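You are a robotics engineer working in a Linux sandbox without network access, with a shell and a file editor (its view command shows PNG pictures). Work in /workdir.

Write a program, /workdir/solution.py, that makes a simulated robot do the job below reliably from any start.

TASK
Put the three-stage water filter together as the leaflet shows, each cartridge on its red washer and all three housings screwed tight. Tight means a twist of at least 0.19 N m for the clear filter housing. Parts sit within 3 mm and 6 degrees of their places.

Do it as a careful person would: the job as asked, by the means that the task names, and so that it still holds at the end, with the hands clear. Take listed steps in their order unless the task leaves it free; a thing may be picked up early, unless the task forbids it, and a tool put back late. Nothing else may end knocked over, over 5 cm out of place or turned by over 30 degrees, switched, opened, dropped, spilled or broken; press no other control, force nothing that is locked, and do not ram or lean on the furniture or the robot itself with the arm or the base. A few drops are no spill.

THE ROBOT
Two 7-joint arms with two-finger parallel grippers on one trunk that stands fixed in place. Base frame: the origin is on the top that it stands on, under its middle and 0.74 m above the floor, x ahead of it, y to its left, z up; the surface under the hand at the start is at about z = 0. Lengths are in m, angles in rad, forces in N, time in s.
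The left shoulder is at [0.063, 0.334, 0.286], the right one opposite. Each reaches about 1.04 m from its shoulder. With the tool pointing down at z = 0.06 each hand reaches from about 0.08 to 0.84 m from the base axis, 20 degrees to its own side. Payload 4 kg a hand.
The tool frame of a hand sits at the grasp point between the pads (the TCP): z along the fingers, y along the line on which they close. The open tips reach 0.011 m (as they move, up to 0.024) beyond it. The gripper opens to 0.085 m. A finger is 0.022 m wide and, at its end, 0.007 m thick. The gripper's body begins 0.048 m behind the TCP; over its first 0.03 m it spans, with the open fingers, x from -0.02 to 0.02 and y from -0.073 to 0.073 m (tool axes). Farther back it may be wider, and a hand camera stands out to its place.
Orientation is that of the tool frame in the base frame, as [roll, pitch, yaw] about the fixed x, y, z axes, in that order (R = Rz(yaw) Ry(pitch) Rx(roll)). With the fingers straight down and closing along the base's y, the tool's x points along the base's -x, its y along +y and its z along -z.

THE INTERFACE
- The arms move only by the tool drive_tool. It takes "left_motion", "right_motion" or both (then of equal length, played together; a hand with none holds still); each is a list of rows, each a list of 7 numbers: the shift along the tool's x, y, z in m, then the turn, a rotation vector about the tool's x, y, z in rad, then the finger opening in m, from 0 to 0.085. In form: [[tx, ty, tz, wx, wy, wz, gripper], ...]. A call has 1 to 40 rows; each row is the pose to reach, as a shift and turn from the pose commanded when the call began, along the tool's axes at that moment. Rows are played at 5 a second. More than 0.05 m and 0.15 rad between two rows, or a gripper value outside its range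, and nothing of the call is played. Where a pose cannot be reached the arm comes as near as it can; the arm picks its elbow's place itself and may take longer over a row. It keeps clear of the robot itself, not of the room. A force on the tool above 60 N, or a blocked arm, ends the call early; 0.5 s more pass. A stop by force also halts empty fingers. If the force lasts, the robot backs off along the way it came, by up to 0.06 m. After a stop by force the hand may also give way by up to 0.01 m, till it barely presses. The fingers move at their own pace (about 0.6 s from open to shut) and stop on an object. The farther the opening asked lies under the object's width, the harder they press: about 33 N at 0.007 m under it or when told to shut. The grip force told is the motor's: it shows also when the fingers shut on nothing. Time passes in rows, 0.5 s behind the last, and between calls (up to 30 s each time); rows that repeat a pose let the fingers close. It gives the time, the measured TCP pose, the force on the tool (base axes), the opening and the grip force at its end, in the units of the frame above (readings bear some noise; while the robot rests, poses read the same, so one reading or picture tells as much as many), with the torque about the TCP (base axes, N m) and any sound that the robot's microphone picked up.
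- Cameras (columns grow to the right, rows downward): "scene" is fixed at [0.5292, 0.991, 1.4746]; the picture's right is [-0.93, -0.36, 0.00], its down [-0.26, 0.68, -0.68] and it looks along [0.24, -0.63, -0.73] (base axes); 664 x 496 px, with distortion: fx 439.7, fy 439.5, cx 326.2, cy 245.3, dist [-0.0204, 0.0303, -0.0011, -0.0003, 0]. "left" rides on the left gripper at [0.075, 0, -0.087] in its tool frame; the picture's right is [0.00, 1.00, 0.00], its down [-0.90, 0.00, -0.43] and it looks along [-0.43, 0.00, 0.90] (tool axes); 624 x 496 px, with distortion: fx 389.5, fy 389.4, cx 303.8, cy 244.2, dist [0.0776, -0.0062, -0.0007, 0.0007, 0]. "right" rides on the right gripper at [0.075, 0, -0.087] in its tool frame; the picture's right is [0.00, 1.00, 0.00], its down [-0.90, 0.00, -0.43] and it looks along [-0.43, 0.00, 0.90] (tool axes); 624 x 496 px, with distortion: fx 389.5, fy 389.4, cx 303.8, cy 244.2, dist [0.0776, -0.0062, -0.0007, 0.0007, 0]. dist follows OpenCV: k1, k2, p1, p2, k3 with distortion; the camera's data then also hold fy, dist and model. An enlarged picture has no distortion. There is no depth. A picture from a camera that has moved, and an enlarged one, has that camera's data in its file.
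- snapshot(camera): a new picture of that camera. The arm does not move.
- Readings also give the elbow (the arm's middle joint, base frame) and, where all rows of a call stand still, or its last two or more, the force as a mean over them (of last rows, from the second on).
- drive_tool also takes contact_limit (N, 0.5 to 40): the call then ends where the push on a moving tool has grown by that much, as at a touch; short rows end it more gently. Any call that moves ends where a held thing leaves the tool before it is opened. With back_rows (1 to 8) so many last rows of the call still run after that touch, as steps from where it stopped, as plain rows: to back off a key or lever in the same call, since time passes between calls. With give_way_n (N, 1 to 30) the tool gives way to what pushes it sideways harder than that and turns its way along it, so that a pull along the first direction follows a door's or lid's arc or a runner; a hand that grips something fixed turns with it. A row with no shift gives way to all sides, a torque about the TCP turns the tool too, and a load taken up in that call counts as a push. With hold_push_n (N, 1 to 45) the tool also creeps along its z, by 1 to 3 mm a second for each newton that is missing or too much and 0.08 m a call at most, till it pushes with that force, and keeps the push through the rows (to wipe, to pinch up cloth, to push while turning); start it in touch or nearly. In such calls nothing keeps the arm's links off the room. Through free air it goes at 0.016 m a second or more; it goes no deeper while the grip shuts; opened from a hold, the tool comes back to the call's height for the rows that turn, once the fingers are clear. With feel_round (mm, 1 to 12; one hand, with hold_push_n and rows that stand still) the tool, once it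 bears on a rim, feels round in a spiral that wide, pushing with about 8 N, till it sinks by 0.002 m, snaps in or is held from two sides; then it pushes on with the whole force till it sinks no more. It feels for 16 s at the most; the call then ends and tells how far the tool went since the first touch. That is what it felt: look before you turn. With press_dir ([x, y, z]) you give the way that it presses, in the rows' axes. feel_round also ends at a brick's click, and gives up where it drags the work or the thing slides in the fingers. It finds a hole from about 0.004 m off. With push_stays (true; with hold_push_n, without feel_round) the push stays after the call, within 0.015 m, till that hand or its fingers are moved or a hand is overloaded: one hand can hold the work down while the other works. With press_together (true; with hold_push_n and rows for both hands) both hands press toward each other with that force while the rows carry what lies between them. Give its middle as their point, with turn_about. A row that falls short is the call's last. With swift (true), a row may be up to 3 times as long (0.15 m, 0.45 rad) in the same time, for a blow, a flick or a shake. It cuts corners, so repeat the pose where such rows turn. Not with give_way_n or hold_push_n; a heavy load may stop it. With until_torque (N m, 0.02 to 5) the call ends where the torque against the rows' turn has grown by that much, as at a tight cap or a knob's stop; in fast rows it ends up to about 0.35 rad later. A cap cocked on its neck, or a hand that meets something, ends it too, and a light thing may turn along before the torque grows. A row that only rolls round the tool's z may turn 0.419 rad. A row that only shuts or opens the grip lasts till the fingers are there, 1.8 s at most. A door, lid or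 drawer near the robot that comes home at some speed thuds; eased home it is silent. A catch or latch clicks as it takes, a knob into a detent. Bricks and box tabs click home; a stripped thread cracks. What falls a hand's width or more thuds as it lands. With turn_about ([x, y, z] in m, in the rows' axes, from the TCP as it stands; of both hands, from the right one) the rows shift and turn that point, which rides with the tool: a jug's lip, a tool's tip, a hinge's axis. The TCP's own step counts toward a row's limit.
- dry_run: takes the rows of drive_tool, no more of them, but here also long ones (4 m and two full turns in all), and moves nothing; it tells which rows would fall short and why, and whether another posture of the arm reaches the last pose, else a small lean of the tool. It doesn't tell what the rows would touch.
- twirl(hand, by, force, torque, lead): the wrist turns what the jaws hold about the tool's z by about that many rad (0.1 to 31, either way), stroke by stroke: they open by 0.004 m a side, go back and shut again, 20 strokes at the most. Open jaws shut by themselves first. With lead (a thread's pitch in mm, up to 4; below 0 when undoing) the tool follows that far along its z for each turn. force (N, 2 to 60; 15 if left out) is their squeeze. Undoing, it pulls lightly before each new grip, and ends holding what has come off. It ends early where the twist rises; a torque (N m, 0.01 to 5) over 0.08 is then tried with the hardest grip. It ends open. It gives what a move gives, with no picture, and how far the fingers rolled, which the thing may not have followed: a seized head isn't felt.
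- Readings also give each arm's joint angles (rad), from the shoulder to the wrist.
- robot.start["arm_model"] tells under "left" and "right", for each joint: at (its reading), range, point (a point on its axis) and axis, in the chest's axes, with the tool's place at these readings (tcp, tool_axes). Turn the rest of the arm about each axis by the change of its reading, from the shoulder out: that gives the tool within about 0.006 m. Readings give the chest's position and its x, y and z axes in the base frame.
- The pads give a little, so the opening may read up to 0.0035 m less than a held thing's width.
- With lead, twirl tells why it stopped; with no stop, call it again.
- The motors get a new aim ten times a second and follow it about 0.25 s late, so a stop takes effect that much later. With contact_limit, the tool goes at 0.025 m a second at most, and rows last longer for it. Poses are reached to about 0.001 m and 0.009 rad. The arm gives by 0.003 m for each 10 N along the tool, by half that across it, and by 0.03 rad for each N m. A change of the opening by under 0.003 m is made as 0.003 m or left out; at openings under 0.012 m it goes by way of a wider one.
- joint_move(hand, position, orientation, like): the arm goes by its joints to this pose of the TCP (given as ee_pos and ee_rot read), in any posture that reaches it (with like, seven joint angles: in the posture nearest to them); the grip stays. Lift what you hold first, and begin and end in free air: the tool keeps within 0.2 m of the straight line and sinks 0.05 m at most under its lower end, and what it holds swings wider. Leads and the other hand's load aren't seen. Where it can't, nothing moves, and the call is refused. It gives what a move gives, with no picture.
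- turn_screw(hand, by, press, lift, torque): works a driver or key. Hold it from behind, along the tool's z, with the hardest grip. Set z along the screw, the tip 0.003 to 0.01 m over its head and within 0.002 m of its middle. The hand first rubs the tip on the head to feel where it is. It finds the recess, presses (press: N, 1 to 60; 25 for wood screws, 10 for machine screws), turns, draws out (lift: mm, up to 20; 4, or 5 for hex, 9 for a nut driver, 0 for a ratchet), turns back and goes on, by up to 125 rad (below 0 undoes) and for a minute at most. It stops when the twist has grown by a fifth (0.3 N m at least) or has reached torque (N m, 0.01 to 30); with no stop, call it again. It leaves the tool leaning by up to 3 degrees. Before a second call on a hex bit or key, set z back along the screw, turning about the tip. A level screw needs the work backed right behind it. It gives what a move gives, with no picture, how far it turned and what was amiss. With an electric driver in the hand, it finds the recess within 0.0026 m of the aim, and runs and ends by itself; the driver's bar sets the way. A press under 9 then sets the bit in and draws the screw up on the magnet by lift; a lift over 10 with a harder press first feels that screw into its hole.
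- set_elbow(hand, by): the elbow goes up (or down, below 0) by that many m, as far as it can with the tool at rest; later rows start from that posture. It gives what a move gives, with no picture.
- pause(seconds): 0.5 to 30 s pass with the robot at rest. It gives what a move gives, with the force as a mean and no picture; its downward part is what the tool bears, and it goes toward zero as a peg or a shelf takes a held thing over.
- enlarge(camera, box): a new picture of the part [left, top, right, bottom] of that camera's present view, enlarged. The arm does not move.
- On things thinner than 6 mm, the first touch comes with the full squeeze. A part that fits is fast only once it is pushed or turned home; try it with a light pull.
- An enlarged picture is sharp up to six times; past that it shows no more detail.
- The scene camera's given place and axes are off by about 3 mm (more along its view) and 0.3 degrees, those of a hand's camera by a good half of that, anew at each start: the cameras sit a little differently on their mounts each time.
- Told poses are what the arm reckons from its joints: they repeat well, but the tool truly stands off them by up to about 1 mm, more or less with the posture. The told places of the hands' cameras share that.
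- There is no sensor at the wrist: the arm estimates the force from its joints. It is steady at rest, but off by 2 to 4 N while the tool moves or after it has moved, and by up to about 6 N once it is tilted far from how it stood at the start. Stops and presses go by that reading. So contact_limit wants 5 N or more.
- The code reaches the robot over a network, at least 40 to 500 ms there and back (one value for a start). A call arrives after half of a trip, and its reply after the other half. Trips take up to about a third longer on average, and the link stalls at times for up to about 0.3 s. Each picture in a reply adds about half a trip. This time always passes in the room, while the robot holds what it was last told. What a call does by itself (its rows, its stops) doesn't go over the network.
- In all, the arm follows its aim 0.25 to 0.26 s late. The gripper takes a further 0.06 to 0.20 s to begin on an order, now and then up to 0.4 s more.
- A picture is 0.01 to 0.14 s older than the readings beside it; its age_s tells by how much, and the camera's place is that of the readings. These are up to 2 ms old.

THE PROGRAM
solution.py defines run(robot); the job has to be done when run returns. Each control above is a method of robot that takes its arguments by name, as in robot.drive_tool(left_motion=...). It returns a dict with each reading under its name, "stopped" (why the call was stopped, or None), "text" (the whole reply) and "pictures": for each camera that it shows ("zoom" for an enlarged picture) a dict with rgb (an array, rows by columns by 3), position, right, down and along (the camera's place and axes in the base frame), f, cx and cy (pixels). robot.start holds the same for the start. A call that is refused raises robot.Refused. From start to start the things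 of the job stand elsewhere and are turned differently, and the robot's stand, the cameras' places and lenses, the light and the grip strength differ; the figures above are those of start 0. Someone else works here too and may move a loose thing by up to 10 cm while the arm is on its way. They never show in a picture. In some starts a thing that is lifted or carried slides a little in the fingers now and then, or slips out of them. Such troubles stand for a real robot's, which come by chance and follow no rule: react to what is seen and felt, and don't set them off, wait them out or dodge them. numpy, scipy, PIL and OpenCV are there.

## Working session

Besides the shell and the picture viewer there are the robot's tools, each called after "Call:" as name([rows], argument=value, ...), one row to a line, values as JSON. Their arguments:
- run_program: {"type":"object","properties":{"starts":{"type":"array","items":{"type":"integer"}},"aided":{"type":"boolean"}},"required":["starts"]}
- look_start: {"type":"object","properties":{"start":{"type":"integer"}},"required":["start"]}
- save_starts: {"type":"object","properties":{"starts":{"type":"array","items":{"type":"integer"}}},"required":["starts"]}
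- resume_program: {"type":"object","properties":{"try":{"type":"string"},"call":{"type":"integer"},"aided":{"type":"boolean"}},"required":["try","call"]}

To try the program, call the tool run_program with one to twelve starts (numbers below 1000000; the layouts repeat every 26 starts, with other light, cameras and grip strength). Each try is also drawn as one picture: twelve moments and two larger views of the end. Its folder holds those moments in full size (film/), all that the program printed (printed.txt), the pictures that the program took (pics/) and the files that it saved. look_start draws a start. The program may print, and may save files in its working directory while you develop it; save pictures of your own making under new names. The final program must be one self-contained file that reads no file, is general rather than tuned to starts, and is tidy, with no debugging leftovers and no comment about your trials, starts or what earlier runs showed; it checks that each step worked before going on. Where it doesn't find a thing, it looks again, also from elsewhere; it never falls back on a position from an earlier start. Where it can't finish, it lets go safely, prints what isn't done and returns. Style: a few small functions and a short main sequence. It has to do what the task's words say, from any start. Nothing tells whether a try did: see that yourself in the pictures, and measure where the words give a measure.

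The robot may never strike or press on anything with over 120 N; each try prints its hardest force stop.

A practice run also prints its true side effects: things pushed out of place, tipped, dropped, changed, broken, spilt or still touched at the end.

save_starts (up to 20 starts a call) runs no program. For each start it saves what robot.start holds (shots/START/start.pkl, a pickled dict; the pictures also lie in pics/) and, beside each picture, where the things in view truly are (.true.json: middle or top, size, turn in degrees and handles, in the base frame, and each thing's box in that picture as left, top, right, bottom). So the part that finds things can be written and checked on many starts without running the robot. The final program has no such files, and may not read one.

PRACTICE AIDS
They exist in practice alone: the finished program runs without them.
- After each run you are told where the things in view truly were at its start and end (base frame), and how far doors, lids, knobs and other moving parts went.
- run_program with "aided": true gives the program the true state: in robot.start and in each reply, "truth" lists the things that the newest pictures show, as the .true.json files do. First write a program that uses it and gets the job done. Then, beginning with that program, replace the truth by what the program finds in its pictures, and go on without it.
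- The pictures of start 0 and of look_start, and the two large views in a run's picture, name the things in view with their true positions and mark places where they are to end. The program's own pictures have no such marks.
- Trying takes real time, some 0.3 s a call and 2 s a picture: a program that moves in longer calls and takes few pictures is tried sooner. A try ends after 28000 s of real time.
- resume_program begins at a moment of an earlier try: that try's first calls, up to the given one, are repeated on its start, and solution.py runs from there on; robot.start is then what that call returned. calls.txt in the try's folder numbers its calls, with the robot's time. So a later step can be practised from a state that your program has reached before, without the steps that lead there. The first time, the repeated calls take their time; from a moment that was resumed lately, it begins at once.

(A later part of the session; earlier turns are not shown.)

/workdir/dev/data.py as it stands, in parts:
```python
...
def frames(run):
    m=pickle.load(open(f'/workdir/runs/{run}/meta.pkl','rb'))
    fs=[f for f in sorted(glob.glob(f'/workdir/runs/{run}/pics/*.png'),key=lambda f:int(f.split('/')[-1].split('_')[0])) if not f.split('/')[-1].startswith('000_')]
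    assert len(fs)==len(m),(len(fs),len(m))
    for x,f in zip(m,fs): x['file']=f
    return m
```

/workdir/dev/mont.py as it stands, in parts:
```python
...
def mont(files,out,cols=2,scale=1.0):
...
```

```bash
cd /workdir/dev; cat p3_plan.py p5_task.py aid.py
```

```text
# ---------------------------------------------------------------- what stands where

@dataclass(eq=False)
class Part:
    kind: Kind
    foot: np.ndarray
    colour: str = ""
    axis: np.ndarray = field(default_factory=UP.copy)

    def solid(self):
        return cylinder(self.foot, self.foot + self.kind.height * self.axis, self.kind.radius)


def beyond(point, direction):
    """The room past a point, which the robot has not looked at; it may use a little more beside its shoulders."""
    normal, offset = -direction, -point @ direction
    return [block([[*normal, offset - 0.04]]), block([[*normal, offset], [-1, 0, 0, -0.18]])]


class Bench:
    """The base and the leaflet as (x, y, yaw), the loose parts, and the (kind, stage) of those that are fitted."""

    def __init__(self, base, leaflet, loose):
        self.base, self.leaflet, self.loose, self.fitted = base, leaflet, loose, []
        housings, others = (np.mean([part.foot for part in loose if (part.kind is HOUSING) == flag], 0) * [1, 1, 0]
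                            for flag in (True, False))
        row = unit(others - housings)
        self.limits = beyond(others + 0.24 * row, row) + beyond(housings - 0.33 * row, -row)

    def seat(self, kind, stage):
        return placed(self.base, np.array([SOCKETS[stage], 0, kind.seat]))

    def solids(self, part=None, stage=None):
        """Everything to keep clear of, but for one loose part or what stands on one socket."""
        plate = box([-0.16, -0.055, 0], [0.16, 0.055, BASE_TOP])
        tap = box([0.125, -0.063, 0], [0.139, 0.028, 0.213])
        leaflet = [[1, 0, 0, 0.215], [-1, 0, 0, 0.215], [0, -0.876, 0.483, 0.089], [0, 0.985, 0.171, 0.1], [0, 0, 1, 0.27]]
        stacks = [cylinder(self.seat(WASHER, s) * [1, 1, 0], self.seat(WASHER, s) + 0.02 * UP, 0.024) for s in range(3) if s != stage]
        stacks += [Part(kind, self.seat(kind, s)).solid() for kind, s in self.fitted if s != stage]
        return ([block([[0, 0, 1, 0]]), block(plate, self.base), block(tap, self.base), block(leaflet, self.leaflet)]
                + stacks + self.limits + MAST + [other.solid() for other in self.loose if other is not part])


# ---------------------------------------------------------------- planning

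MAST = [cylinder([0.02, 0, 0], [0.02, 0, 0.1], 0.065), cylinder([0.005, 0, 0.08], [-0.165, 0, 0.85], 0.03)]
YAWS = np.radians(np.arange(0, 360, 15))
LIFT = 0.12
STROKE_OPENING = 0.066
Stance = namedtuple("Stance", "cost axes q")


def gaps(arm, q, solids):
    """For each posture and solid, the gap to the arm, its hand and its load."""
    _, _, p, axes = arm.forward(q)
    links, riders = arm.link_points(q), p[:, None] + arm.body() @ axes.transpose(0, 2, 1)
    return np.column_stack([np.minimum(solid(links).min(1) - LINK_RADIUS, solid(riders).min(1)) for solid in solids])


def route(arm, goal, solids):
    """Postures that lead from the present one to the goal in straight, free joint moves; none if none are found."""
    need = np.minimum(0.025, gaps(arm, np.array([arm.q, goal]), solids).min(0) - 0.003)

    def free(a, b):
        q = np.linspace(a, b, 3 + int(np.abs(b - a) @ [30, 30, 20, 20, 12, 12, 4]))
        return all((gaps(arm, part, solids) >= need).all() for part in (q[::6], q))

    if free(arm.q, goal):
        return [goal]
    random = np.random.default_rng(0)
    for spread, count in product((0.15, 0.3, 0.5, 0.8), (1, 2)):
        shares = np.sort(random.random((300, count, 1)), 1)
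        vias = arm.q + shares * (goal - arm.q) + random.normal(0, spread, (300, count, 7))
        usable = (arm.slack(vias) > 0.05).all(1) & (gaps(arm, vias.reshape(-1, 7), solids) >= need).reshape(300, -1).all(1)
        paths = [np.vstack([arm.q, via, goal]) for via in vias[usable]]
        for path in sorted(paths, key=lambda path: np.linalg.norm(np.diff(path, axis=0), axis=1).sum())[:60]:
            if all(free(a, b) for a, b in zip(path, path[1:])):
                return list(path[1:])
    return []


def travel(arm, goal, solids):
    """Takes the arm along a free route, in pieces short enough for joint_move to run them straight."""
    start, ends = arm.q, route(arm, goal, solids + [arm.column()] + arm.other.solids(arm.other.q))
    if not ends:
        raise Trouble(f"no free way for the {arm.side} arm")
    for end in ends:
        pieces = int(np.ceil(max(np.abs(end - start)[:6].max(), 1e-3) / 0.9))
        for q in np.linspace(start, end, pieces + 1)[1:]:
            stopped = arm.swing(q)
            if stopped:
                raise Trouble(f"the {arm.side} arm was stopped on its way ({stopped})")
        start = end


def make_room(arm, postures, solids):
    """Takes the other arm up and out of the space that this one is about to sweep."""
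    idle, options = arm.other, []
    swept = [solid for a, b in zip([arm.q] + postures, postures) for q in np.linspace(a, b, 3) for solid in arm.solids(q)]
    if gaps(idle, idle.q, swept).min() > 0.08:
        return
    for x, y, yaw in product((0.25, 0.4, 0.52), (0.12, 0.25, 0.4, 0.55, 0.66), YAWS[::6]):
        stance = best_stance(idle, [(np.array([x, y * np.sign(idle.shoulder[1]), 0.4]), downward(yaw))], solids, idle.q)
        if stance and gaps(idle, stance.q, solids).min() > 0.01:
            options.append((stance.cost - 20 * min(gaps(idle, stance.q, swept).min(), 0.15), stance.q))
    for _, q in sorted(options, key=lambda option: option[0])[:6]:
        if route(idle, q, solids + [idle.column()] + arm.solids(arm.q)):
            return travel(idle, q, solids)


def best_stance(arm, poses, solids, near):
    """The best way for the arm to pass through these tool poses, with its posture at the first; None if there is none."""
    q = np.array([arm.postures(p, axes) for p, axes in poses])
    slack = np.minimum(arm.slack(q).min(0), np.abs(q[..., 5]).min(0) + 0.1)
    steady = (np.abs(np.diff(q[..., :6], axis=0)) < 0.9).all((0, 2)) & (np.abs(np.diff(q[..., 6], axis=0)) < 2).all(0)
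    usable = np.flatnonzero((slack > 0.06) & steady)
    if not len(usable):
        return None
    links = arm.link_points(q[:, usable].reshape(-1, 7)).reshape(len(poses), len(usable), -1, 3)
    gap = np.min([solid(links).min((0, 2)) for solid in solids + [arm.other.column()]], 0) - LINK_RADIUS
    cost = (6 * np.maximum(0.35 - slack[usable], 0) + 30 * np.maximum(0.05 - gap, 0) + 0.4 * np.abs(SWIVELS[usable % len(SWIVELS)])
            + np.abs(q[0, usable] - near) @ [0.1, 0.1, 0.1, 0.1, 0.1, 0.1, 0.05] + np.where(gap > 0.01, 0, np.inf))
    best = cost.argmin()
    return Stance(cost[best], poses[0][1], q[0, usable[best]]) if gap[best] > 0.01 else None


def clearance(points, p, axes, solids):
    return min(solid(p + points @ axes.T).min() for solid in solids)


def grasp_place(kind, foot, axes, axis=UP):
    """Where the TCP is when the hand, turned to `axes`, holds a part that has its foot there."""
    return foot + (kind.height - kind.depth) * axis - (tip_reach(2 * kind.radius) - kind.pad) * axes[:, 2]


def peek_place(kind, seat, axes):
    """Where the TCP is when the camera sees a socket past, or through, the part that the hand holds over it."""
    side = unit(axes[:, 0] * [1, 1, 0])
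    aside = 0 if kind is HOUSING else 0.038 + 0.045 * axes[:, 2] @ side
    return grasp_place(kind, seat, axes) + kind.entry * UP - aside * side


def work_stance(arm, kind, places, tilt, solids, near):
    """The best stance of this tilt for going through places(axes), the last of which is the one of the work."""
    hand, stances = hand_points(2 * kind.radius + kind.play), []
    for yaw in YAWS:
        axes = downward(yaw, tilt)
        way = places(axes)
        load = part_points(kind) - grasp_place(kind, 0, axes)
        gap = min([clearance(hand, way[-1], axes, solids[1:] + [arm.column(), arm.other.column()])]
                  + [clearance(np.vstack([hand, load @ axes]), p, axes, solids) for p in way[:-1]])
        stance = gap > 0.003 and best_stance(arm, [(p, axes) for p in way], solids, near)
        if stance:
            stances.append(stance._replace(cost=stance.cost + 150 * max(0.012 - gap, 0) + 10 * max(0.04 - gap, 0)))
    return min(stances, key=lambda stance: stance.cost, default=None)


def pick_stance(arm, bench, part, tilt):
    def places(axes):
        return [grasp_place(part.kind, part.foot, axes) + rise * UP for rise in (LIFT, 0)]
    return work_stance(arm, part.kind, places, tilt, bench.solids(part), arm.q)


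def fit_stance(arm, bench, part, stage, tilt, near):
    def places(axes):
        peek = peek_place(part.kind, seat, axes)
        return [peek + 0.04 * UP, peek, grasp_place(part.kind, seat, axes)]
    seat = bench.seat(part.kind, stage)
    return work_stance(arm, part.kind, places, tilt, bench.solids(part, stage), near)


def choose_grasp(arms, bench, part, stage):
    """The arm, and its stances for picking a part up and for fitting it with the same grasp."""
    lowest, best = np.inf, None
    for tilt, arm in product(np.radians([0, 10, -10, 20, -20, 30, -30, -40]), arms):
        extra = 3 * abs(tilt)
        pick = extra < lowest and pick_stance(arm, bench, part, tilt)
        fit = pick and extra + pick.cost < lowest and fit_stance(arm, bench, part, stage, tilt, pick.q)
        if fit and extra + pick.cost + fit.cost < lowest:
            lowest, best = extra + pick.cost + fit.cost, (arm, pick, fit)
    if not best:
        raise Trouble(f"neither arm can take the {part.kind.name} to its socket")
    return best


def choose_strokes(arms, bench, stage):
    """The arm that screws a housing down, the angle of its strokes and the stance at which they begin."""
    solids, columns, options = bench.solids(stage=stage), [arm.column() for arm in arms], []
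    p = grasp_place(HOUSING, bench.seat(HOUSING, stage), downward(0))
    for tilt in np.radians([0, 10, -10]):
        gap = np.array([clearance(hand_points(STROKE_OPENING), p, downward(yaw, tilt), solids + columns) for yaw in YAWS])
        for arm, steps, first in product(arms, (10, 8, 6, 4), range(len(YAWS))):
            sweep = first - np.arange(steps + 1)
            poses = [(p + rise * UP, downward(YAWS[i], tilt)) for rise, i in [(0.055, first), *product([0], sweep[::2])]]
            stance = gap[sweep].min() > 0.003 and best_stance(arm, poses, solids, arm.q)
            if stance:
                options.append((stance.cost + 8 / steps + 150 * max(0.007 - gap[sweep].min(), 0), arm, steps * YAWS[1], stance))
        if options:
            return min(options, key=lambda option: option[0])[1:]
    raise Trouble("neither arm can turn the housing")


# ---------------------------------------------------------------- the job

def look_round(arm, place, solids):
    """Pictures of the table from high over a place, with the hand rolled to four sides."""
    stance = best_stance(arm, [(np.append(place[:2], 0.39), downward(0))], MAST, arm.q)
    rolls = np.sort((stance.q[6] + YAWS[::6] + np.pi) % (2 * np.pi) - np.pi).clip(-2.9, 2.9)[::1 if arm.q[6] < 0 else -1]
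    travel(arm, np.append(stance.q[:6], rolls[0]), solids)
    views = [look(arm, "survey")]
    for roll in rolls[1:]:
        arm.roll((roll - arm.q[6]) * arm.signs[6])
        views.append(look(arm, "survey"))
    return views


def survey(arms, solids):
    """Pictures from over the middle of the table, and from over what stands at each end of the base."""
    views = []
    for arm in sorted(arms, key=lambda arm: abs(arm.p[1])):
        views += look_round(arm, [0.33, 0.57 * arm.shoulder[1]], solids)
    base = find_base(views)
    for end in placed(base, np.outer([-0.3, 0.3], X)):
        arm = min(arms, key=lambda arm: np.linalg.norm(arm.p - end))
        if np.linalg.norm((arm.p - end)[:2]) > 0.2:
            views += look_round(arm, [max(end[0], 0.25), end[1]], MAST + [block([[0, 0, 1, 0.28]])])
    return views


def glide(arm, p, axes=None):
    stopped = arm.slide(p, axes)
    if stopped:
        raise Trouble(f"the {arm.side} hand was stopped ({stopped})")


def lower(arm, p):
    """Lowers the hand till it is there or touches something; gives the height that it fell short by."""
    arm.slide(p, step=0.004, contact_limit=8)
    return arm.p[2] - p[2]


def holds(arm, kind):
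    return abs(arm.width - 2 * kind.radius) < 0.006


def pick(arm, bench, part, stance):
    kind, planned = part.kind, part.foot
    arm.grip(2 * kind.radius + kind.play)
    travel(arm, stance.q, bench.solids())
    for rise in (LIFT, kind.depth + kind.pad + 0.015):
        if rise < LIFT:
            glide(arm, grasp_place(kind, part.foot, stance.axes) + rise * UP, stance.axes)
        part.foot = find_part(look(arm, ("pick", kind.name, rise)), part)
        if np.linalg.norm(part.foot - planned) > 0.012:
            raise Trouble(f"the {kind.name} has been moved")
    p = grasp_place(kind, part.foot, stance.axes)
    glide(arm, p + (kind.depth + kind.pad + 0.01) * UP, stance.axes)
    if lower(arm, p) > 0.003:
        raise Trouble(f"the fingers do not get round the {kind.name}")
    arm.grip(2 * kind.radius - 0.012)
    log("gripped", arm.width, arm.p - p)
    if not holds(arm, kind):
        raise Trouble(f"the fingers missed the {kind.name}")
    arm.load = (part_points(kind) + part.foot - arm.p) @ arm.axes
    bench.loose.remove(part)
    glide(arm, arm.p + LIFT * UP)


def place(arm, bench, part, stage, stance):
    kind = part.kind
    travel(arm, stance.q, bench.solids())
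    glide(arm, peek_place(kind, bench.seat(kind, stage), stance.axes), stance.axes)
    view = look(arm, ("peek", kind.name, stage))
    seat, offset = find_seat(view, bench, kind, stage), arm.p - find_load(view, arm, part)
    log("in hand", (offset - grasp_place(kind, 0, arm.axes)) @ arm.axes, arm.width)
    glide(arm, seat + offset + kind.entry * UP, stance.axes)
    glide(arm, seat + offset + (kind.entry - 0.003) * UP, stance.axes)
    short = lower(arm, seat + offset - 0.002 * UP) - 0.002
    log("lowered", kind.name, stage, short, arm.p - seat - offset)
    if short > (0.008 if kind is WASHER else 0.003):
        arm.drive([[0] * 6 + [arm.opening]] * 3, hold_push_n=10, feel_round=4, press_dir=(-UP @ arm.axes).tolist())
        short = (arm.p - seat - offset)[2]
        log("felt", arm.p - seat - offset)
    if short > (0.012 if kind is WASHER else 0.004):
        raise Trouble(f"the {kind.name} does not go onto its socket")
    arm.grip(2 * kind.radius + kind.play)
    arm.load = np.zeros((0, 3))
    glide(arm, arm.p + 0.09 * UP)
    check_fitted(look(arm, ("check", kind.name, stage)), bench, kind, stage)
    bench.fitted.append((kind, stage))


def screw(arms, bench, stage):
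    arm, stroke, stance = choose_strokes(arms, bench, stage)
    log("screw", arm.side, np.degrees(stroke))
    make_room(arm, [stance.q], bench.solids())
    arm.grip(STROKE_OPENING)
    travel(arm, stance.q, bench.solids())
    p = grasp_place(HOUSING, find_seat(look(arm, ("screw", stage)), bench, HOUSING, stage), downward(0))
    down = -stance.axes[2]
    fastest = 0.4 if down[2] > 0.999 else 0.14
    glide(arm, p + 0.04 * UP, stance.axes)
    if lower(arm, p) > 0.003:
        raise Trouble("the fingers do not get round the housing")
    turned, shut, tight = 0.0, 2 * HOUSING.radius - 0.012, False
    while not tight and turned < (THREAD_TURNS + 2) * 2 * np.pi:
        arm.grip(shut)
        step = fastest if turned + stroke < THREAD_TURNS * 2 * np.pi - 0.5 else 0.14
        stopped = arm.roll(stroke, down, step, PITCH, until_torque=0.45)
        log(" stroke", round(turned, 2), arm.twist, arm.q, ((arm.p - p) * 1000).round(1), stopped and stopped[:60])
        twists = []
        while stopped and not tight and len(twists) < 8:
            arm.roll(0.03, down, lead=PITCH)
            twists.append(arm.twist)
            tight = arm.twist > 0.55 or sum(twists[-3:]) > 3 * 0.38
        if twists:
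            log("  nudges", twists)
        angle = Rotation.from_matrix(stance.axes.T @ arm.axes).as_rotvec() @ down if stopped else stroke
        turned += angle
        arm.grip(STROKE_OPENING)
        if not tight:
            arm.roll(-angle, down, fastest, PITCH)
    log("turned", turned)
    glide(arm, arm.p + 0.07 * UP)
    look(arm, ("screwed", stage))
    if not tight:
        raise Trouble("the housing does not come tight")


def fit(arms, bench, kind, stage):
    parts = [part for part in bench.loose if part.kind is kind and part.colour in ("", STAGES[stage])]
    part = min(parts, key=lambda part: np.linalg.norm(part.foot - bench.seat(kind, stage)))
    arm, over_part, over_socket = choose_grasp(arms, bench, part, stage)
    log("==", kind.name, stage, arm.side, round(np.degrees(np.arcsin(-over_part.axes[2, 0]))))
    make_room(arm, [over_part.q, over_socket.q], bench.solids())
    pick(arm, bench, part, over_part)
    place(arm, bench, part, stage, over_socket)


def job(robot):
    arms = [Arm(robot, "left"), Arm(robot, "right")]
    arms[0].other, arms[1].other = arms[::-1]
    for arm in arms:
        arm.slide(arm.p + np.clip(0.36 - arm.p[2], 0, 0.06) * UP)
    unseen = [block([[0, 0, 1, 0.28]])] + MAST
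    for arm in arms:
        outward = np.sign(arm.shoulder[1]) * Y
        unseen += beyond(max(0.33, arm.p @ outward + 0.1) * outward, outward)
    bench = find_bench(survey(arms, unseen))
    for kind, stage in [*product((WASHER, CARTRIDGE), range(3)), *product([HOUSING], (2, 1, 0))]:
        for attempt in range(3):
            try:
                fit(arms, bench, kind, stage)
                break
            except Trouble as trouble:
                log("TROUBLE", trouble)
                if "moved" not in str(trouble) and "missed" not in str(trouble):
                    raise
                for arm in arms:
                    if arm.p[2] < 0.25:
                        arm.grip(0.06)
                        arm.slide(arm.p + 0.1 * UP)
        if kind is HOUSING:
            screw(arms, bench, stage)


import pickle, traceback
np.set_printoptions(precision=4, suppress=True, linewidth=200)
META, FORCE, CLOCK = [], {}, [0]
_note = Arm.note
def note(self, reply):
    FORCE[self.side] = np.array(reply[self.side + "_force"]); CLOCK[0] = reply["time"]
    return _note(self, reply)
Arm.note = note
def log(*a): print(f"{CLOCK[0]:.0f}", *[round(x, 4) if isinstance(x, float) else x for x in a])
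def look(arm, tag):
    r = arm.robot.snapshot(camera=arm.side)
    META.append(dict(tag=tag, side=arm.side, p=arm.p, axes=arm.axes, width=arm.width, truth=r.get("truth"), q=arm.q))
    if tag[0] in ("screw", "screwed"): log(tag, [(t["centre"], t["yaw"]) for t in r["truth"] if "filter housing" in t["name"] and t["centre"][2] > 0.09])
    return META[-1]
NAMES = {"washer": WASHER, " cartridge": CARTRIDGE, "filter housing": HOUSING}
def true_parts(view):
    return [Part(k, np.array([*t["centre"][:2], t["foot_top_z"][0]]), t["name"].split()[0] if k is CARTRIDGE else "")
            for t in view["truth"] for n, k in NAMES.items() if n in t["name"]]
def true_pose(views, name):
    t = [t for v in views for t in v["truth"] if name in t["name"]][0]
    return np.array([*t["centre"][:2], np.radians(t["yaw"])])
def find_base(views): return true_pose(views, 'base')
def find_bench(views):
    loose = []
    for p in [p for v in views for p in true_parts(v)]:
        if all(np.linalg.norm(p.foot - o.foot) > 0.02 for o in loose): loose.append(p)
    log("parts", len(loose))
    return Bench(true_pose(views, "base"), true_pose(views, "leaflet"), loose)
def find_part(view, part):
    c = [p.foot for p in true_parts(view) if p.kind is part.kind and p.colour == part.colour]
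    if not c: raise Trouble("not in view")
    return min(c, key=lambda f: np.linalg.norm(f - part.foot))
def find_seat(view, bench, kind, stage):
    pose = true_pose([view], "base")
    if np.abs(pose - bench.base).max() > 0.001: log("base changed", pose - bench.base)
    bench.base = pose
    return bench.seat(kind, stage)
def find_load(view, arm, part):
    guess = Part(part.kind, arm.p - grasp_place(part.kind, 0, arm.axes), part.colour)
    foot = find_part(view, guess)
    log("load", [(t["tilt"], t["foot_top_z"]) for t in view["truth"] if np.linalg.norm(np.array(t["centre"][:2]) - foot[:2]) < 0.002])
    if np.linalg.norm(foot - guess.foot) > 0.03: raise Trouble("lost")
    return foot
def check_fitted(view, bench, kind, stage):
    seat = bench.seat(kind, stage)
    c = [p.foot - seat for p in true_parts(view) if p.kind is kind]
    log("fitted", min(c, key=np.linalg.norm) if c else None)
def run(robot):
    try: job(robot); log("DONE")
    except Exception: log(traceback.format_exc()[-600:])
    pickle.dump(META, open("meta.pkl", "wb"))
    print(" " * 2000)
```

```bash
cd /workdir/dev; cat mock.py par.sh t4.py data.py cam.py mont.py; ls ../runs; ls ../runs/018_start2 ../runs/018_start2/pics | head -120
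```

```text
import pickle,sys,time,traceback
import numpy as np
SRC=''.join(open('/workdir/dev/'+f).read() for f in('p1_geo.py','p2_arm.py','p3_plan.py','p5_task.py'))
exec(SRC)
np.set_printoptions(precision=3,suppress=True,linewidth=200)
L=pickle.load(open('/workdir/dev/layouts.pkl','rb'))
def world(s,jit=None):
    T=L[s%26];g=lambda k:[t for t in T if k in t['name']]
    pose=lambda t:np.array([*t['centre'][:2],np.radians(t['yaw'])])+(0 if jit is None else jit.uniform(-1,1,3)*[.015,.008,.08])
    w=pose(g('white sed')[0]);loose=[]
    for x,c in((0,'white'),(0.07,'black'),(-0.07,'orange')):
        loose+=[Part(CARTRIDGE,placed(w,np.array([x,0,0.004])),c),Part(WASHER,placed(w,np.array([x,-0.093,0.013])))]
    h=pose(g('housing tray')[0])
    for x,y in((-0.062,-0.045),(0.062,-0.045),(0,0.045)):loose.append(Part(HOUSING,placed(h,np.array([x,y,0.004]))))
    return Bench(pose(g('base')[0]),pose(g('leaflet')[0]),loose)
class Mock:
    class Refused(Exception):pass
    def __init__(s,n):
        s.start=pickle.load(open(f'/workdir/shots/{n%26}/start.pkl','rb'));s.bench=world(n,np.random.default_rng(n) if n>=26 else None)
        s.k={k:Arm(s,k) for k in('left','right')};s.t=0;s.calls=0;s.turned=0;s.warn=[];s.w={k:0.085 for k in s.k}
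        for a in s.k.values():a.q=a.follow(a.q,a.p,a.axes)
    def reply(s,stopped=None):
        r={'stopped':stopped};s.calls+=1;s.t+=0.7
        for k,a in s.k.items():
            _,_,p,ax=(v[0] for v in a.forward(a.q))
            r.update({k+'_ee_pos':p,k+'_ee_rot':Rotation.from_matrix(ax).as_euler('xyz'),k+'_joint angles':a.q,k+'_width':s.w[k],k+'_wrist_torque':[0,0,0.7 if s.turned>18.8 else .1],k+'_force':[0,0,0]})
        return r
    def joint_move(s,hand,position,orientation,like):
        a=s.k[hand];s.t+=np.abs(a.q-like).max()/0.45;a.q=np.array(like);s.turned=0;return s.reply()
    def drive_tool(s,left_motion=None,right_motion=None,**kw):
        k='left' if left_motion else 'right';rows=np.array(left_motion or right_motion);a=s.k[k]
        assert 1<=len(rows)<=40
        _,_,p,ax=(v[0] for v in a.forward(a.q))
        for r in rows:
            a.q=a.follow(a.q,p+ax@r[:3],ax@Rotation.from_rotvec(r[3:6]).as_matrix());s.t+=0.2
            if a.slack(a.q)<-0.0:s.warn.append(f'limit {k} {a.q.round(2)}')
        o=rows[-1,6];s.w[k]=o+0.012 if min(abs(o-0.028),abs(o-0.044))<1e-6 else o
        if 'until_torque' in kw:
            s.turned+=rows[-1,5]
            if s.turned>18.8:return s.reply('torque')
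        return s.reply()
LOG=[]
def log(*a):LOG.append(' '.join(map(str,a)))
def look(arm,tag):return arm.robot
def find_base(v):return v[0].bench.base
def find_bench(v):return v[0].bench
def find_part(v,part):return part.foot
def find_seat(v,bench,kind,stage):return bench.seat(kind,stage)
def find_load(v,arm,part):return arm.p-grasp_place(part.kind,0,arm.axes)
def check_fitted(*a):pass
if __name__=='__main__':
  for n in map(int,sys.argv[1:]):
    m=Mock(n);t=time.time();LOG.clear()
    try:job(m);res='ok'
    except Exception as e:res='FAIL '+str([l for l in LOG if l.startswith(('==','TROU','screw'))][-2:])+' '+traceback.format_exc().splitlines()[-1]
    print(n,res,f'sim {m.t:.0f}s calls {m.calls} cpu {time.time()-t:.0f}s',m.warn[:1],flush=True)
#!/bin/bash
# par.sh script from to
export OMP_NUM_THREADS=1 OPENBLAS_NUM_THREADS=1
(python3 $1 $(seq $2 2 $3) > /tmp/a.txt 2>&1 & python3 $1 $(seq $(($2+1)) 2 $3) > /tmp/b.txt 2>&1; wait); sort -s -n -k1,1 /tmp/a.txt /tmp/b.txt
import sys
exec(open('mock.py').read().split("if __name__")[0])
_route=route
def route(arm,goal,solids):
    r=_route(arm,goal,solids)
    if not r:
        print(arm.side,'from',arm.q,arm.p,'to',goal,'other',arm.other.p,arm.other.q)
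        g=gaps(arm,np.linspace(arm.q,goal,30),solids);print(g[0],g[-1],g.min(0),sep='\n')
    return r
for n in (49,45,47):
    m=Mock(n)
    try:job(m);print(n,'ok',m.warn[:1])
    except Exception as e:print(n,e)
import pickle,glob,sys,numpy as np
sys.path.insert(0,'/workdir/dev')
import cam
def frames(run):
    m=pickle.load(open(f'/workdir/runs/{run}/meta.pkl','rb'))
    fs=[f for f in sorted(glob.glob(f'/workdir/runs/{run}/pics/*.png'),key=lambda f:int(f.split('/')[-1].split('_')[0])) if not f.split('/')[-1].startswith('000_')]
    assert len(fs)==len(m),(len(fs),len(m))
    for x,f in zip(m,fs): x['file']=f
    return m
import numpy as np, cv2, json
np.set_printoptions(precision=4,suppress=True,linewidth=200)
def load(path):
    path=path[:-4] if path.endswith('.png') else path
    p=json.load(open(path+'.json'))
    p={k:(np.array(v) if isinstance(v,list) else v) for k,v in p.items()}
    p['rgb']=cv2.imread(path+'.png')[:,:,::-1].copy()
    return p
def KD(p):
    return np.array([[p['f'],0,p['cx']],[0,p.get('fy',p['f']),p['cy']],[0,0,1]]),np.array(p.get('dist',np.zeros(5)),float)
def Rc(p): return np.array([p['right'],p['down'],p['along']])
def ray(p,uv):
    K,D=KD(p);n=cv2.undistortPoints(np.array(uv,float).reshape(-1,1,2),K,D).reshape(-1,2)
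    d=np.c_[n,np.ones(len(n))]@Rc(p);return d/np.linalg.norm(d,axis=1)[:,None]
def onz(p,uv,z):
    d=ray(p,uv);return p['position']+d*((z-p['position'][2])/d[:,2])[:,None]
def proj(p,X):
    K,D=KD(p);c=(np.array(X,float).reshape(-1,3)-p['position'])@Rc(p).T
    return cv2.projectPoints(c,np.zeros(3),np.zeros(3),K,D)[0].reshape(-1,2)
def tri(obs):
    A=np.zeros((3,3));b=np.zeros(3)
    for p,uv in obs:
        d=ray(p,uv)[0];M=np.eye(3)-np.outer(d,d);A+=M;b+=M@p['position']
    X=np.linalg.solve(A,b)
    return X,[np.round(proj(p,X)[0]-uv,1) for p,uv in obs]
import sys,cv2,numpy as np
def mont(files,out,cols=2,scale=1.0):
    ims=[]
    for f in files:
        im=cv2.imread(f) if isinstance(f,str) else f
        w,h=int(624*scale),int(496*scale)
        k=min(w/im.shape[1],h/im.shape[0])
        im=cv2.resize(im,None,fx=k,fy=k,interpolation=cv2.INTER_AREA)
        c=np.zeros((h,w,3),np.uint8);c[:im.shape[0],:im.shape[1]]=im[:h,:w]
        if isinstance(f,str):cv2.putText(c,f.split('/')[-1][:-4],(4,14),0,0.45,(0,255,255),1)
        ims.append(c)
    while len(ims)%cols: ims.append(np.zeros_like(ims[0]))
    cv2.imwrite(out,np.vstack([np.hstack(ims[i:i+cols]) for i in range(0,len(ims),cols)]))
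if __name__=='__main__':
    mont(sys.argv[4:],sys.argv[1],int(sys.argv[2]),float(sys.argv[3]))
003_start7
004_start12
005_start12
006_start12
007_start12
008_start12
009_start12
010_start12
011_start7
012_start0
012_start5
013_start1
013_start10
013_start11
013_start12
013_start13
013_start2
013_start3
013_start4
013_start6
013_start7
013_start8
013_start9
014_start1
015_start1
016_start1
017_start14
017_start19
018_start0
018_start12
018_start19
018_start2
018_start35
018_start5
../runs/018_start2:
calls.txt
film
film.png
meta.pkl
pics
printed.txt
solution.py

../runs/018_start2/pics:
000_left.json
000_left.png
000_right.json
000_right.png
000_scene.json
000_scene.png
006_left.json
006_left.png
008_left.json
008_left.png
010_left.json
010_left.png
013_left.json
013_left.png
017_right.json
017_right.png
019_right.json
019_right.png
021_right.json
021_right.png
024_right.json
024_right.png
028_right.json
028_right.png
030_right.json
030_right.png
033_right.json
033_right.png
035_right.json
035_right.png
040_left.json
040_left.png
043_left.json
043_left.png
056_left.json
056_left.png
063_left.json
063_left.png
068_left.json
068_left.png
070_left.json
070_left.png
080_left.json
080_left.png
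088_left.json
088_left.png
090_left.json
090_left.png
092_right.json
092_right.png
```

```bash
cd /workdir/dev; python3 - <<'E'
import data,mont
F=data.frames('018_start2')
for i,f in enumerate(F): print(i,f['tag'],f['side'],f['p'].round(3),f['file'].split('/')[-1])
mont.mont([f['file'] for f in F[:12]],'/tmp/m1.png',4,0.75)
mont.mont([f['file'] for f in F[12:16]+F[24:28]+F[36:40]],'/tmp/m2.png',4,0.75)
print(F[0]['truth'])
E
cat ../runs/018_start2/pics/006_left.json
```

```text
0 survey left [0.33  0.187 0.39 ] 006_left.png
1 survey left [0.33  0.187 0.39 ] 008_left.png
2 survey left [0.33  0.187 0.389] 010_left.png
3 survey left [0.33  0.187 0.39 ] 013_left.png
4 survey right [ 0.33  -0.187  0.39 ] 017_right.png
5 survey right [ 0.329 -0.187  0.39 ] 019_right.png
6 survey right [ 0.329 -0.187  0.39 ] 021_right.png
7 survey right [ 0.329 -0.187  0.39 ] 024_right.png
8 survey right [ 0.251 -0.471  0.39 ] 028_right.png
9 survey right [ 0.251 -0.471  0.39 ] 030_right.png
10 survey right [ 0.251 -0.471  0.39 ] 033_right.png
11 survey right [ 0.251 -0.47   0.39 ] 035_right.png
12 ('pick', 'washer', 0.12) left [0.157 0.044 0.153] 040_left.png
13 ('pick', 'washer', 0.0215) left [0.16  0.044 0.055] 043_left.png
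14 ('peek', 'washer', 0) left [ 0.206 -0.244  0.108] 056_left.png
15 ('check', 'washer', 0) left [ 0.206 -0.289  0.167] 063_left.png
16 ('pick', 'washer', 0.12) left [0.161 0.111 0.152] 068_left.png
17 ('pick', 'washer', 0.0215) left [0.162 0.111 0.054] 070_left.png
18 ('peek', 'washer', 1) left [ 0.248 -0.216  0.107] 080_left.png
19 ('check', 'washer', 1) left [ 0.227 -0.209  0.167] 088_left.png
20 ('trouble',) left [ 0.227 -0.209  0.167] 090_left.png
21 ('trouble',) right [ 0.248 -0.65   0.402] 092_right.png
[{'name': 'water filter base', 'centre': [0.241, -0.188, 0.106], 'size': [0.32, 0.11, 0.211], 'yaw': 71.0, 'tilt': 0, 'foot_top_z': [0.0, 0.211]}, {'name': 'red sealing washer', 'centre': [0.164, 0.117, 0.016], 'size': [0.04, 0.038, 0.005], 'yaw': -93.0, 'tilt': 0, 'foot_top_z': [0.013, 0.018]}, {'name': 'red sealing washer', 'centre': [0.161, 0.047, 0.016], 'size': [0.04, 0.038, 0.005], 'yaw': -93.0, 'tilt': 0, 'foot_top_z': [0.013, 0.018]}, {'name': 'white sediment cartridge', 'centre': [0.257, 0.113, 0.054], 'size': [0.04, 0.038, 0.1], 'yaw': -93.0, 'tilt': 0, 'foot_top_z': [0.004, 0.104]}, {'name': 'black carbon cartridge', 'centre': [0.254, 0.043, 0.054], 'size': [0.04, 0.038, 0.1], 'yaw': -93.0, 'tilt': 0, 'foot_top_z': [0.004, 0.104]}, {'name': 'orange resin cartridge', 'centre': [0.26, 0.183, 0.054], 'size': [0.04, 0.038, 0.1], 'yaw': -93.0, 'tilt': 0, 'foot_top_z': [0.004, 0.104]}, {'name': 'clear filter housing', 'centre': [0.201, -0.453, 0.065], 'size': [0.056, 0.055, 0.122], 'yaw': -100.0, 'tilt': 0, 'foot_top_z': [0.004, 0.126]}, {'name': 'clear filter housing', 'centre': [0.279, -0.53, 0.065], 'size': [0.056, 0.055, 0.122], 'yaw': -100.0, 'tilt': 0, 'foot_top_z': [0.004, 0.126]}, {'name': 'clear filter housing', 'centre': [0.179, -0.575, 0.065], 'size':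 [0.056, 0.055, 0.122], 'yaw': -100.0, 'tilt': 0, 'foot_top_z': [0.004, 0.126]}, {'name': 'rack crank', 'centre': [0.3, 0.39, 0.492], 'handles': [[0.3, 0.37, 0.51]], 'moves': 'turns', 'axis': [0.0, 1.0, 0.0], 'pivot': [0.3, 0.414, 0.425], 'now': 0.0, 'shut_open': [0.0, 1080.0]}, {'name': 'water filter leaflet', 'centre': [0.483, -0.156, 0.133], 'size': [0.42, 0.193, 0.265], 'yaw': -96.0, 'tilt': 0, 'foot_top_z': [0.0, 0.265]}, {'name': 'cartridge tray', 'centre': [0.212, 0.115, 0.01], 'size': [0.22, 0.2, 0.019], 'yaw': -93.0, 'tilt': 0, 'foot_top_z': [0.0, 0.019]}, {'name': 'housing tray', 'centre': [0.234, -0.522, 0.007], 'size': [0.22, 0.2, 0.014], 'yaw': -100.0, 'tilt': 0, 'foot_top_z': [0.0, 0.014]}]
{"position": [0.2554, 0.1874, 0.4773], "right": [-0.0011, 1.0, 0.0023], "down": [0.9015, -0.0, 0.4327], "along": [0.4327, 0.0025, -0.9015], "f": 389.5, "cx": 303.8, "cy": 244.2, "fy": 389.4, "dist": [0.0776, -0.0062, -0.0007, 0.0007, 0], "model": "radial", "age_s": 0.037}
```

View /tmp/m1.png

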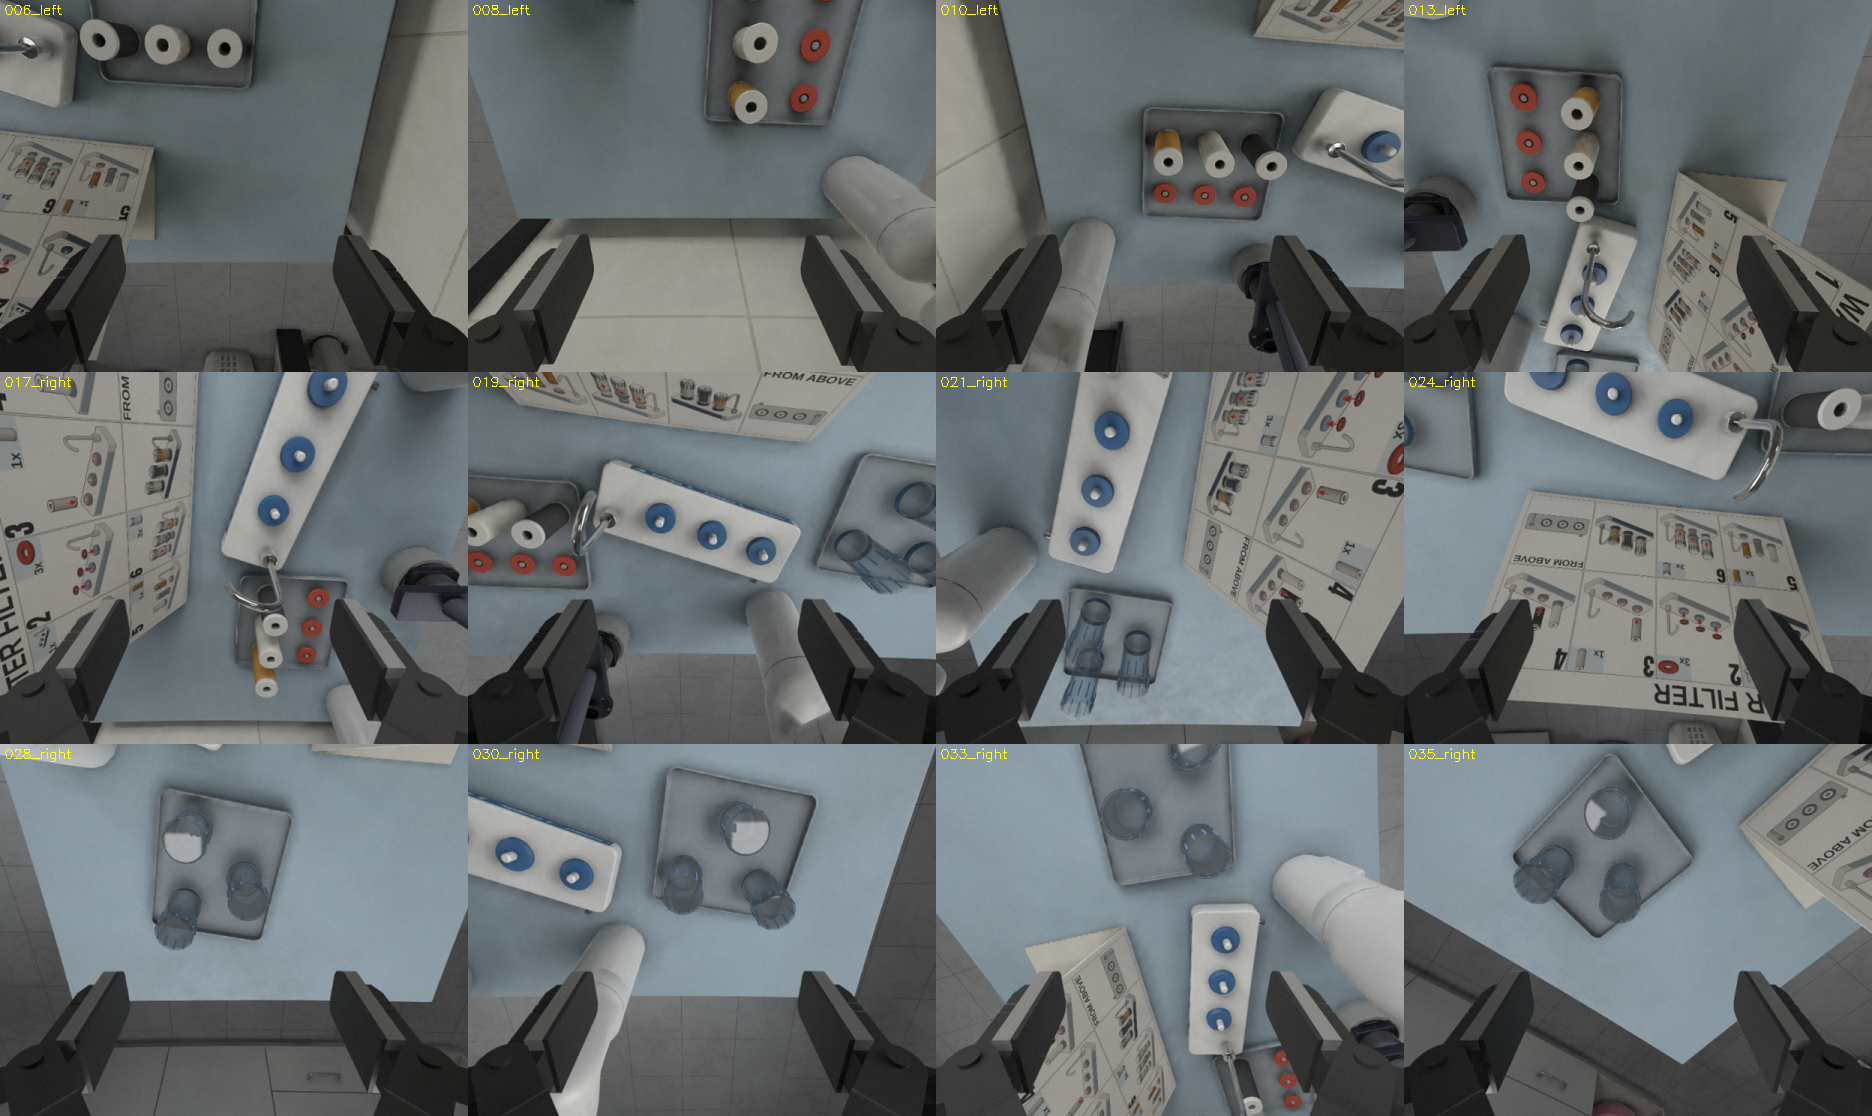

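View /tmp/m2.png

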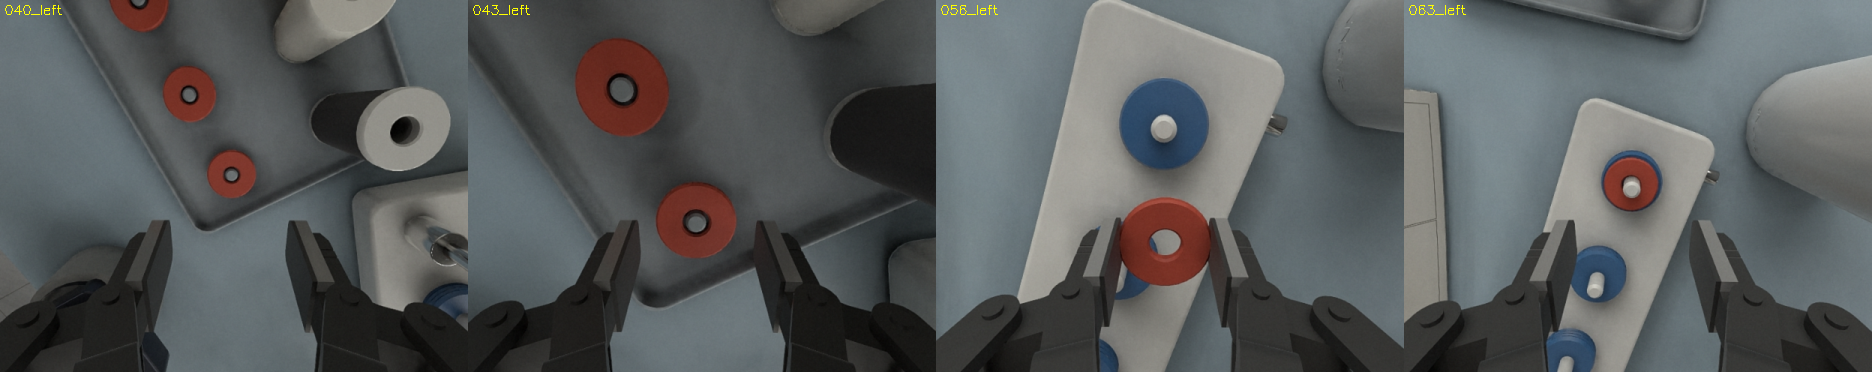

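```bash
cd /workdir/dev; python3 - <<'E'
import data,mont
for r in ['018_start12','018_start5','018_start35','017_start14','015_start1']:
    try:
        F=data.frames(r);print(r,len(F))
    except Exception as e: print(r,e)
F=data.frames('018_start5')
sel=[f for f in F if f['tag']!='survey' and f['tag'][1]!='washer']
for f in sel: print(f['tag'],f['side'],f['p'].round(3),f['file'].split('/')[-1])
mont.mont([f['file'] for f in sel[:12]],'/tmp/m1.png',4,0.75)
mont.mont([f['file'] for f in sel[12:30]],'/tmp/m2.png',6,0.52)
E
```

```text
018_start12 37
018_start5 51
018_start35 46
017_start14 43
015_start1 11
('pick', 'cartridge', 0.12) left [0.248 0.519 0.216] 134_left.png
('pick', 'cartridge', 0.045) left [0.247 0.52  0.141] 136_left.png
('peek', 'cartridge', 0) left [0.18  0.128 0.177] 146_left.png
('check', 'cartridge', 0) left [0.205 0.113 0.24 ] 153_left.png
('pick', 'cartridge', 0.12) left [0.249 0.449 0.216] 159_left.png
('pick', 'cartridge', 0.045) left [0.25  0.45  0.141] 161_left.png
('peek', 'cartridge', 1) left [0.216 0.214 0.177] 170_left.png
('check', 'cartridge', 1) left [0.226 0.194 0.238] 176_left.png
('pick', 'cartridge', 0.12) left [0.251 0.587 0.215] 182_left.png
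('pick', 'cartridge', 0.045) left [0.25  0.588 0.14 ] 184_left.png
('peek', 'cartridge', 2) left [0.239 0.288 0.176] 194_left.png
('check', 'cartridge', 2) left [0.248 0.272 0.24 ] 201_left.png
('pick', 'housing', 0.12) right [ 0.134 -0.033  0.236] 207_right.png
('pick', 'housing', 0.045) right [ 0.136 -0.033  0.16 ] 209_right.png
('peek', 'housing', 2) right [0.246 0.277 0.284] 219_right.png
('check', 'housing', 2) right [0.245 0.276 0.249] 226_right.png
('screw', 2) right [0.244 0.278 0.22 ] 229_right.png
('screwed', 2) right [0.243 0.275 0.228] 295_right.png
('pick', 'housing', 0.12) right [ 0.226 -0.083  0.233] 299_right.png
('pick', 'housing', 0.045) right [ 0.226 -0.095  0.161] 301_right.png
('peek', 'housing', 1) right [0.224 0.195 0.284] 310_right.png
('check', 'housing', 1) right [0.223 0.194 0.249] 316_right.png
('screw', 1) right [0.224 0.196 0.22 ] 319_right.png
```

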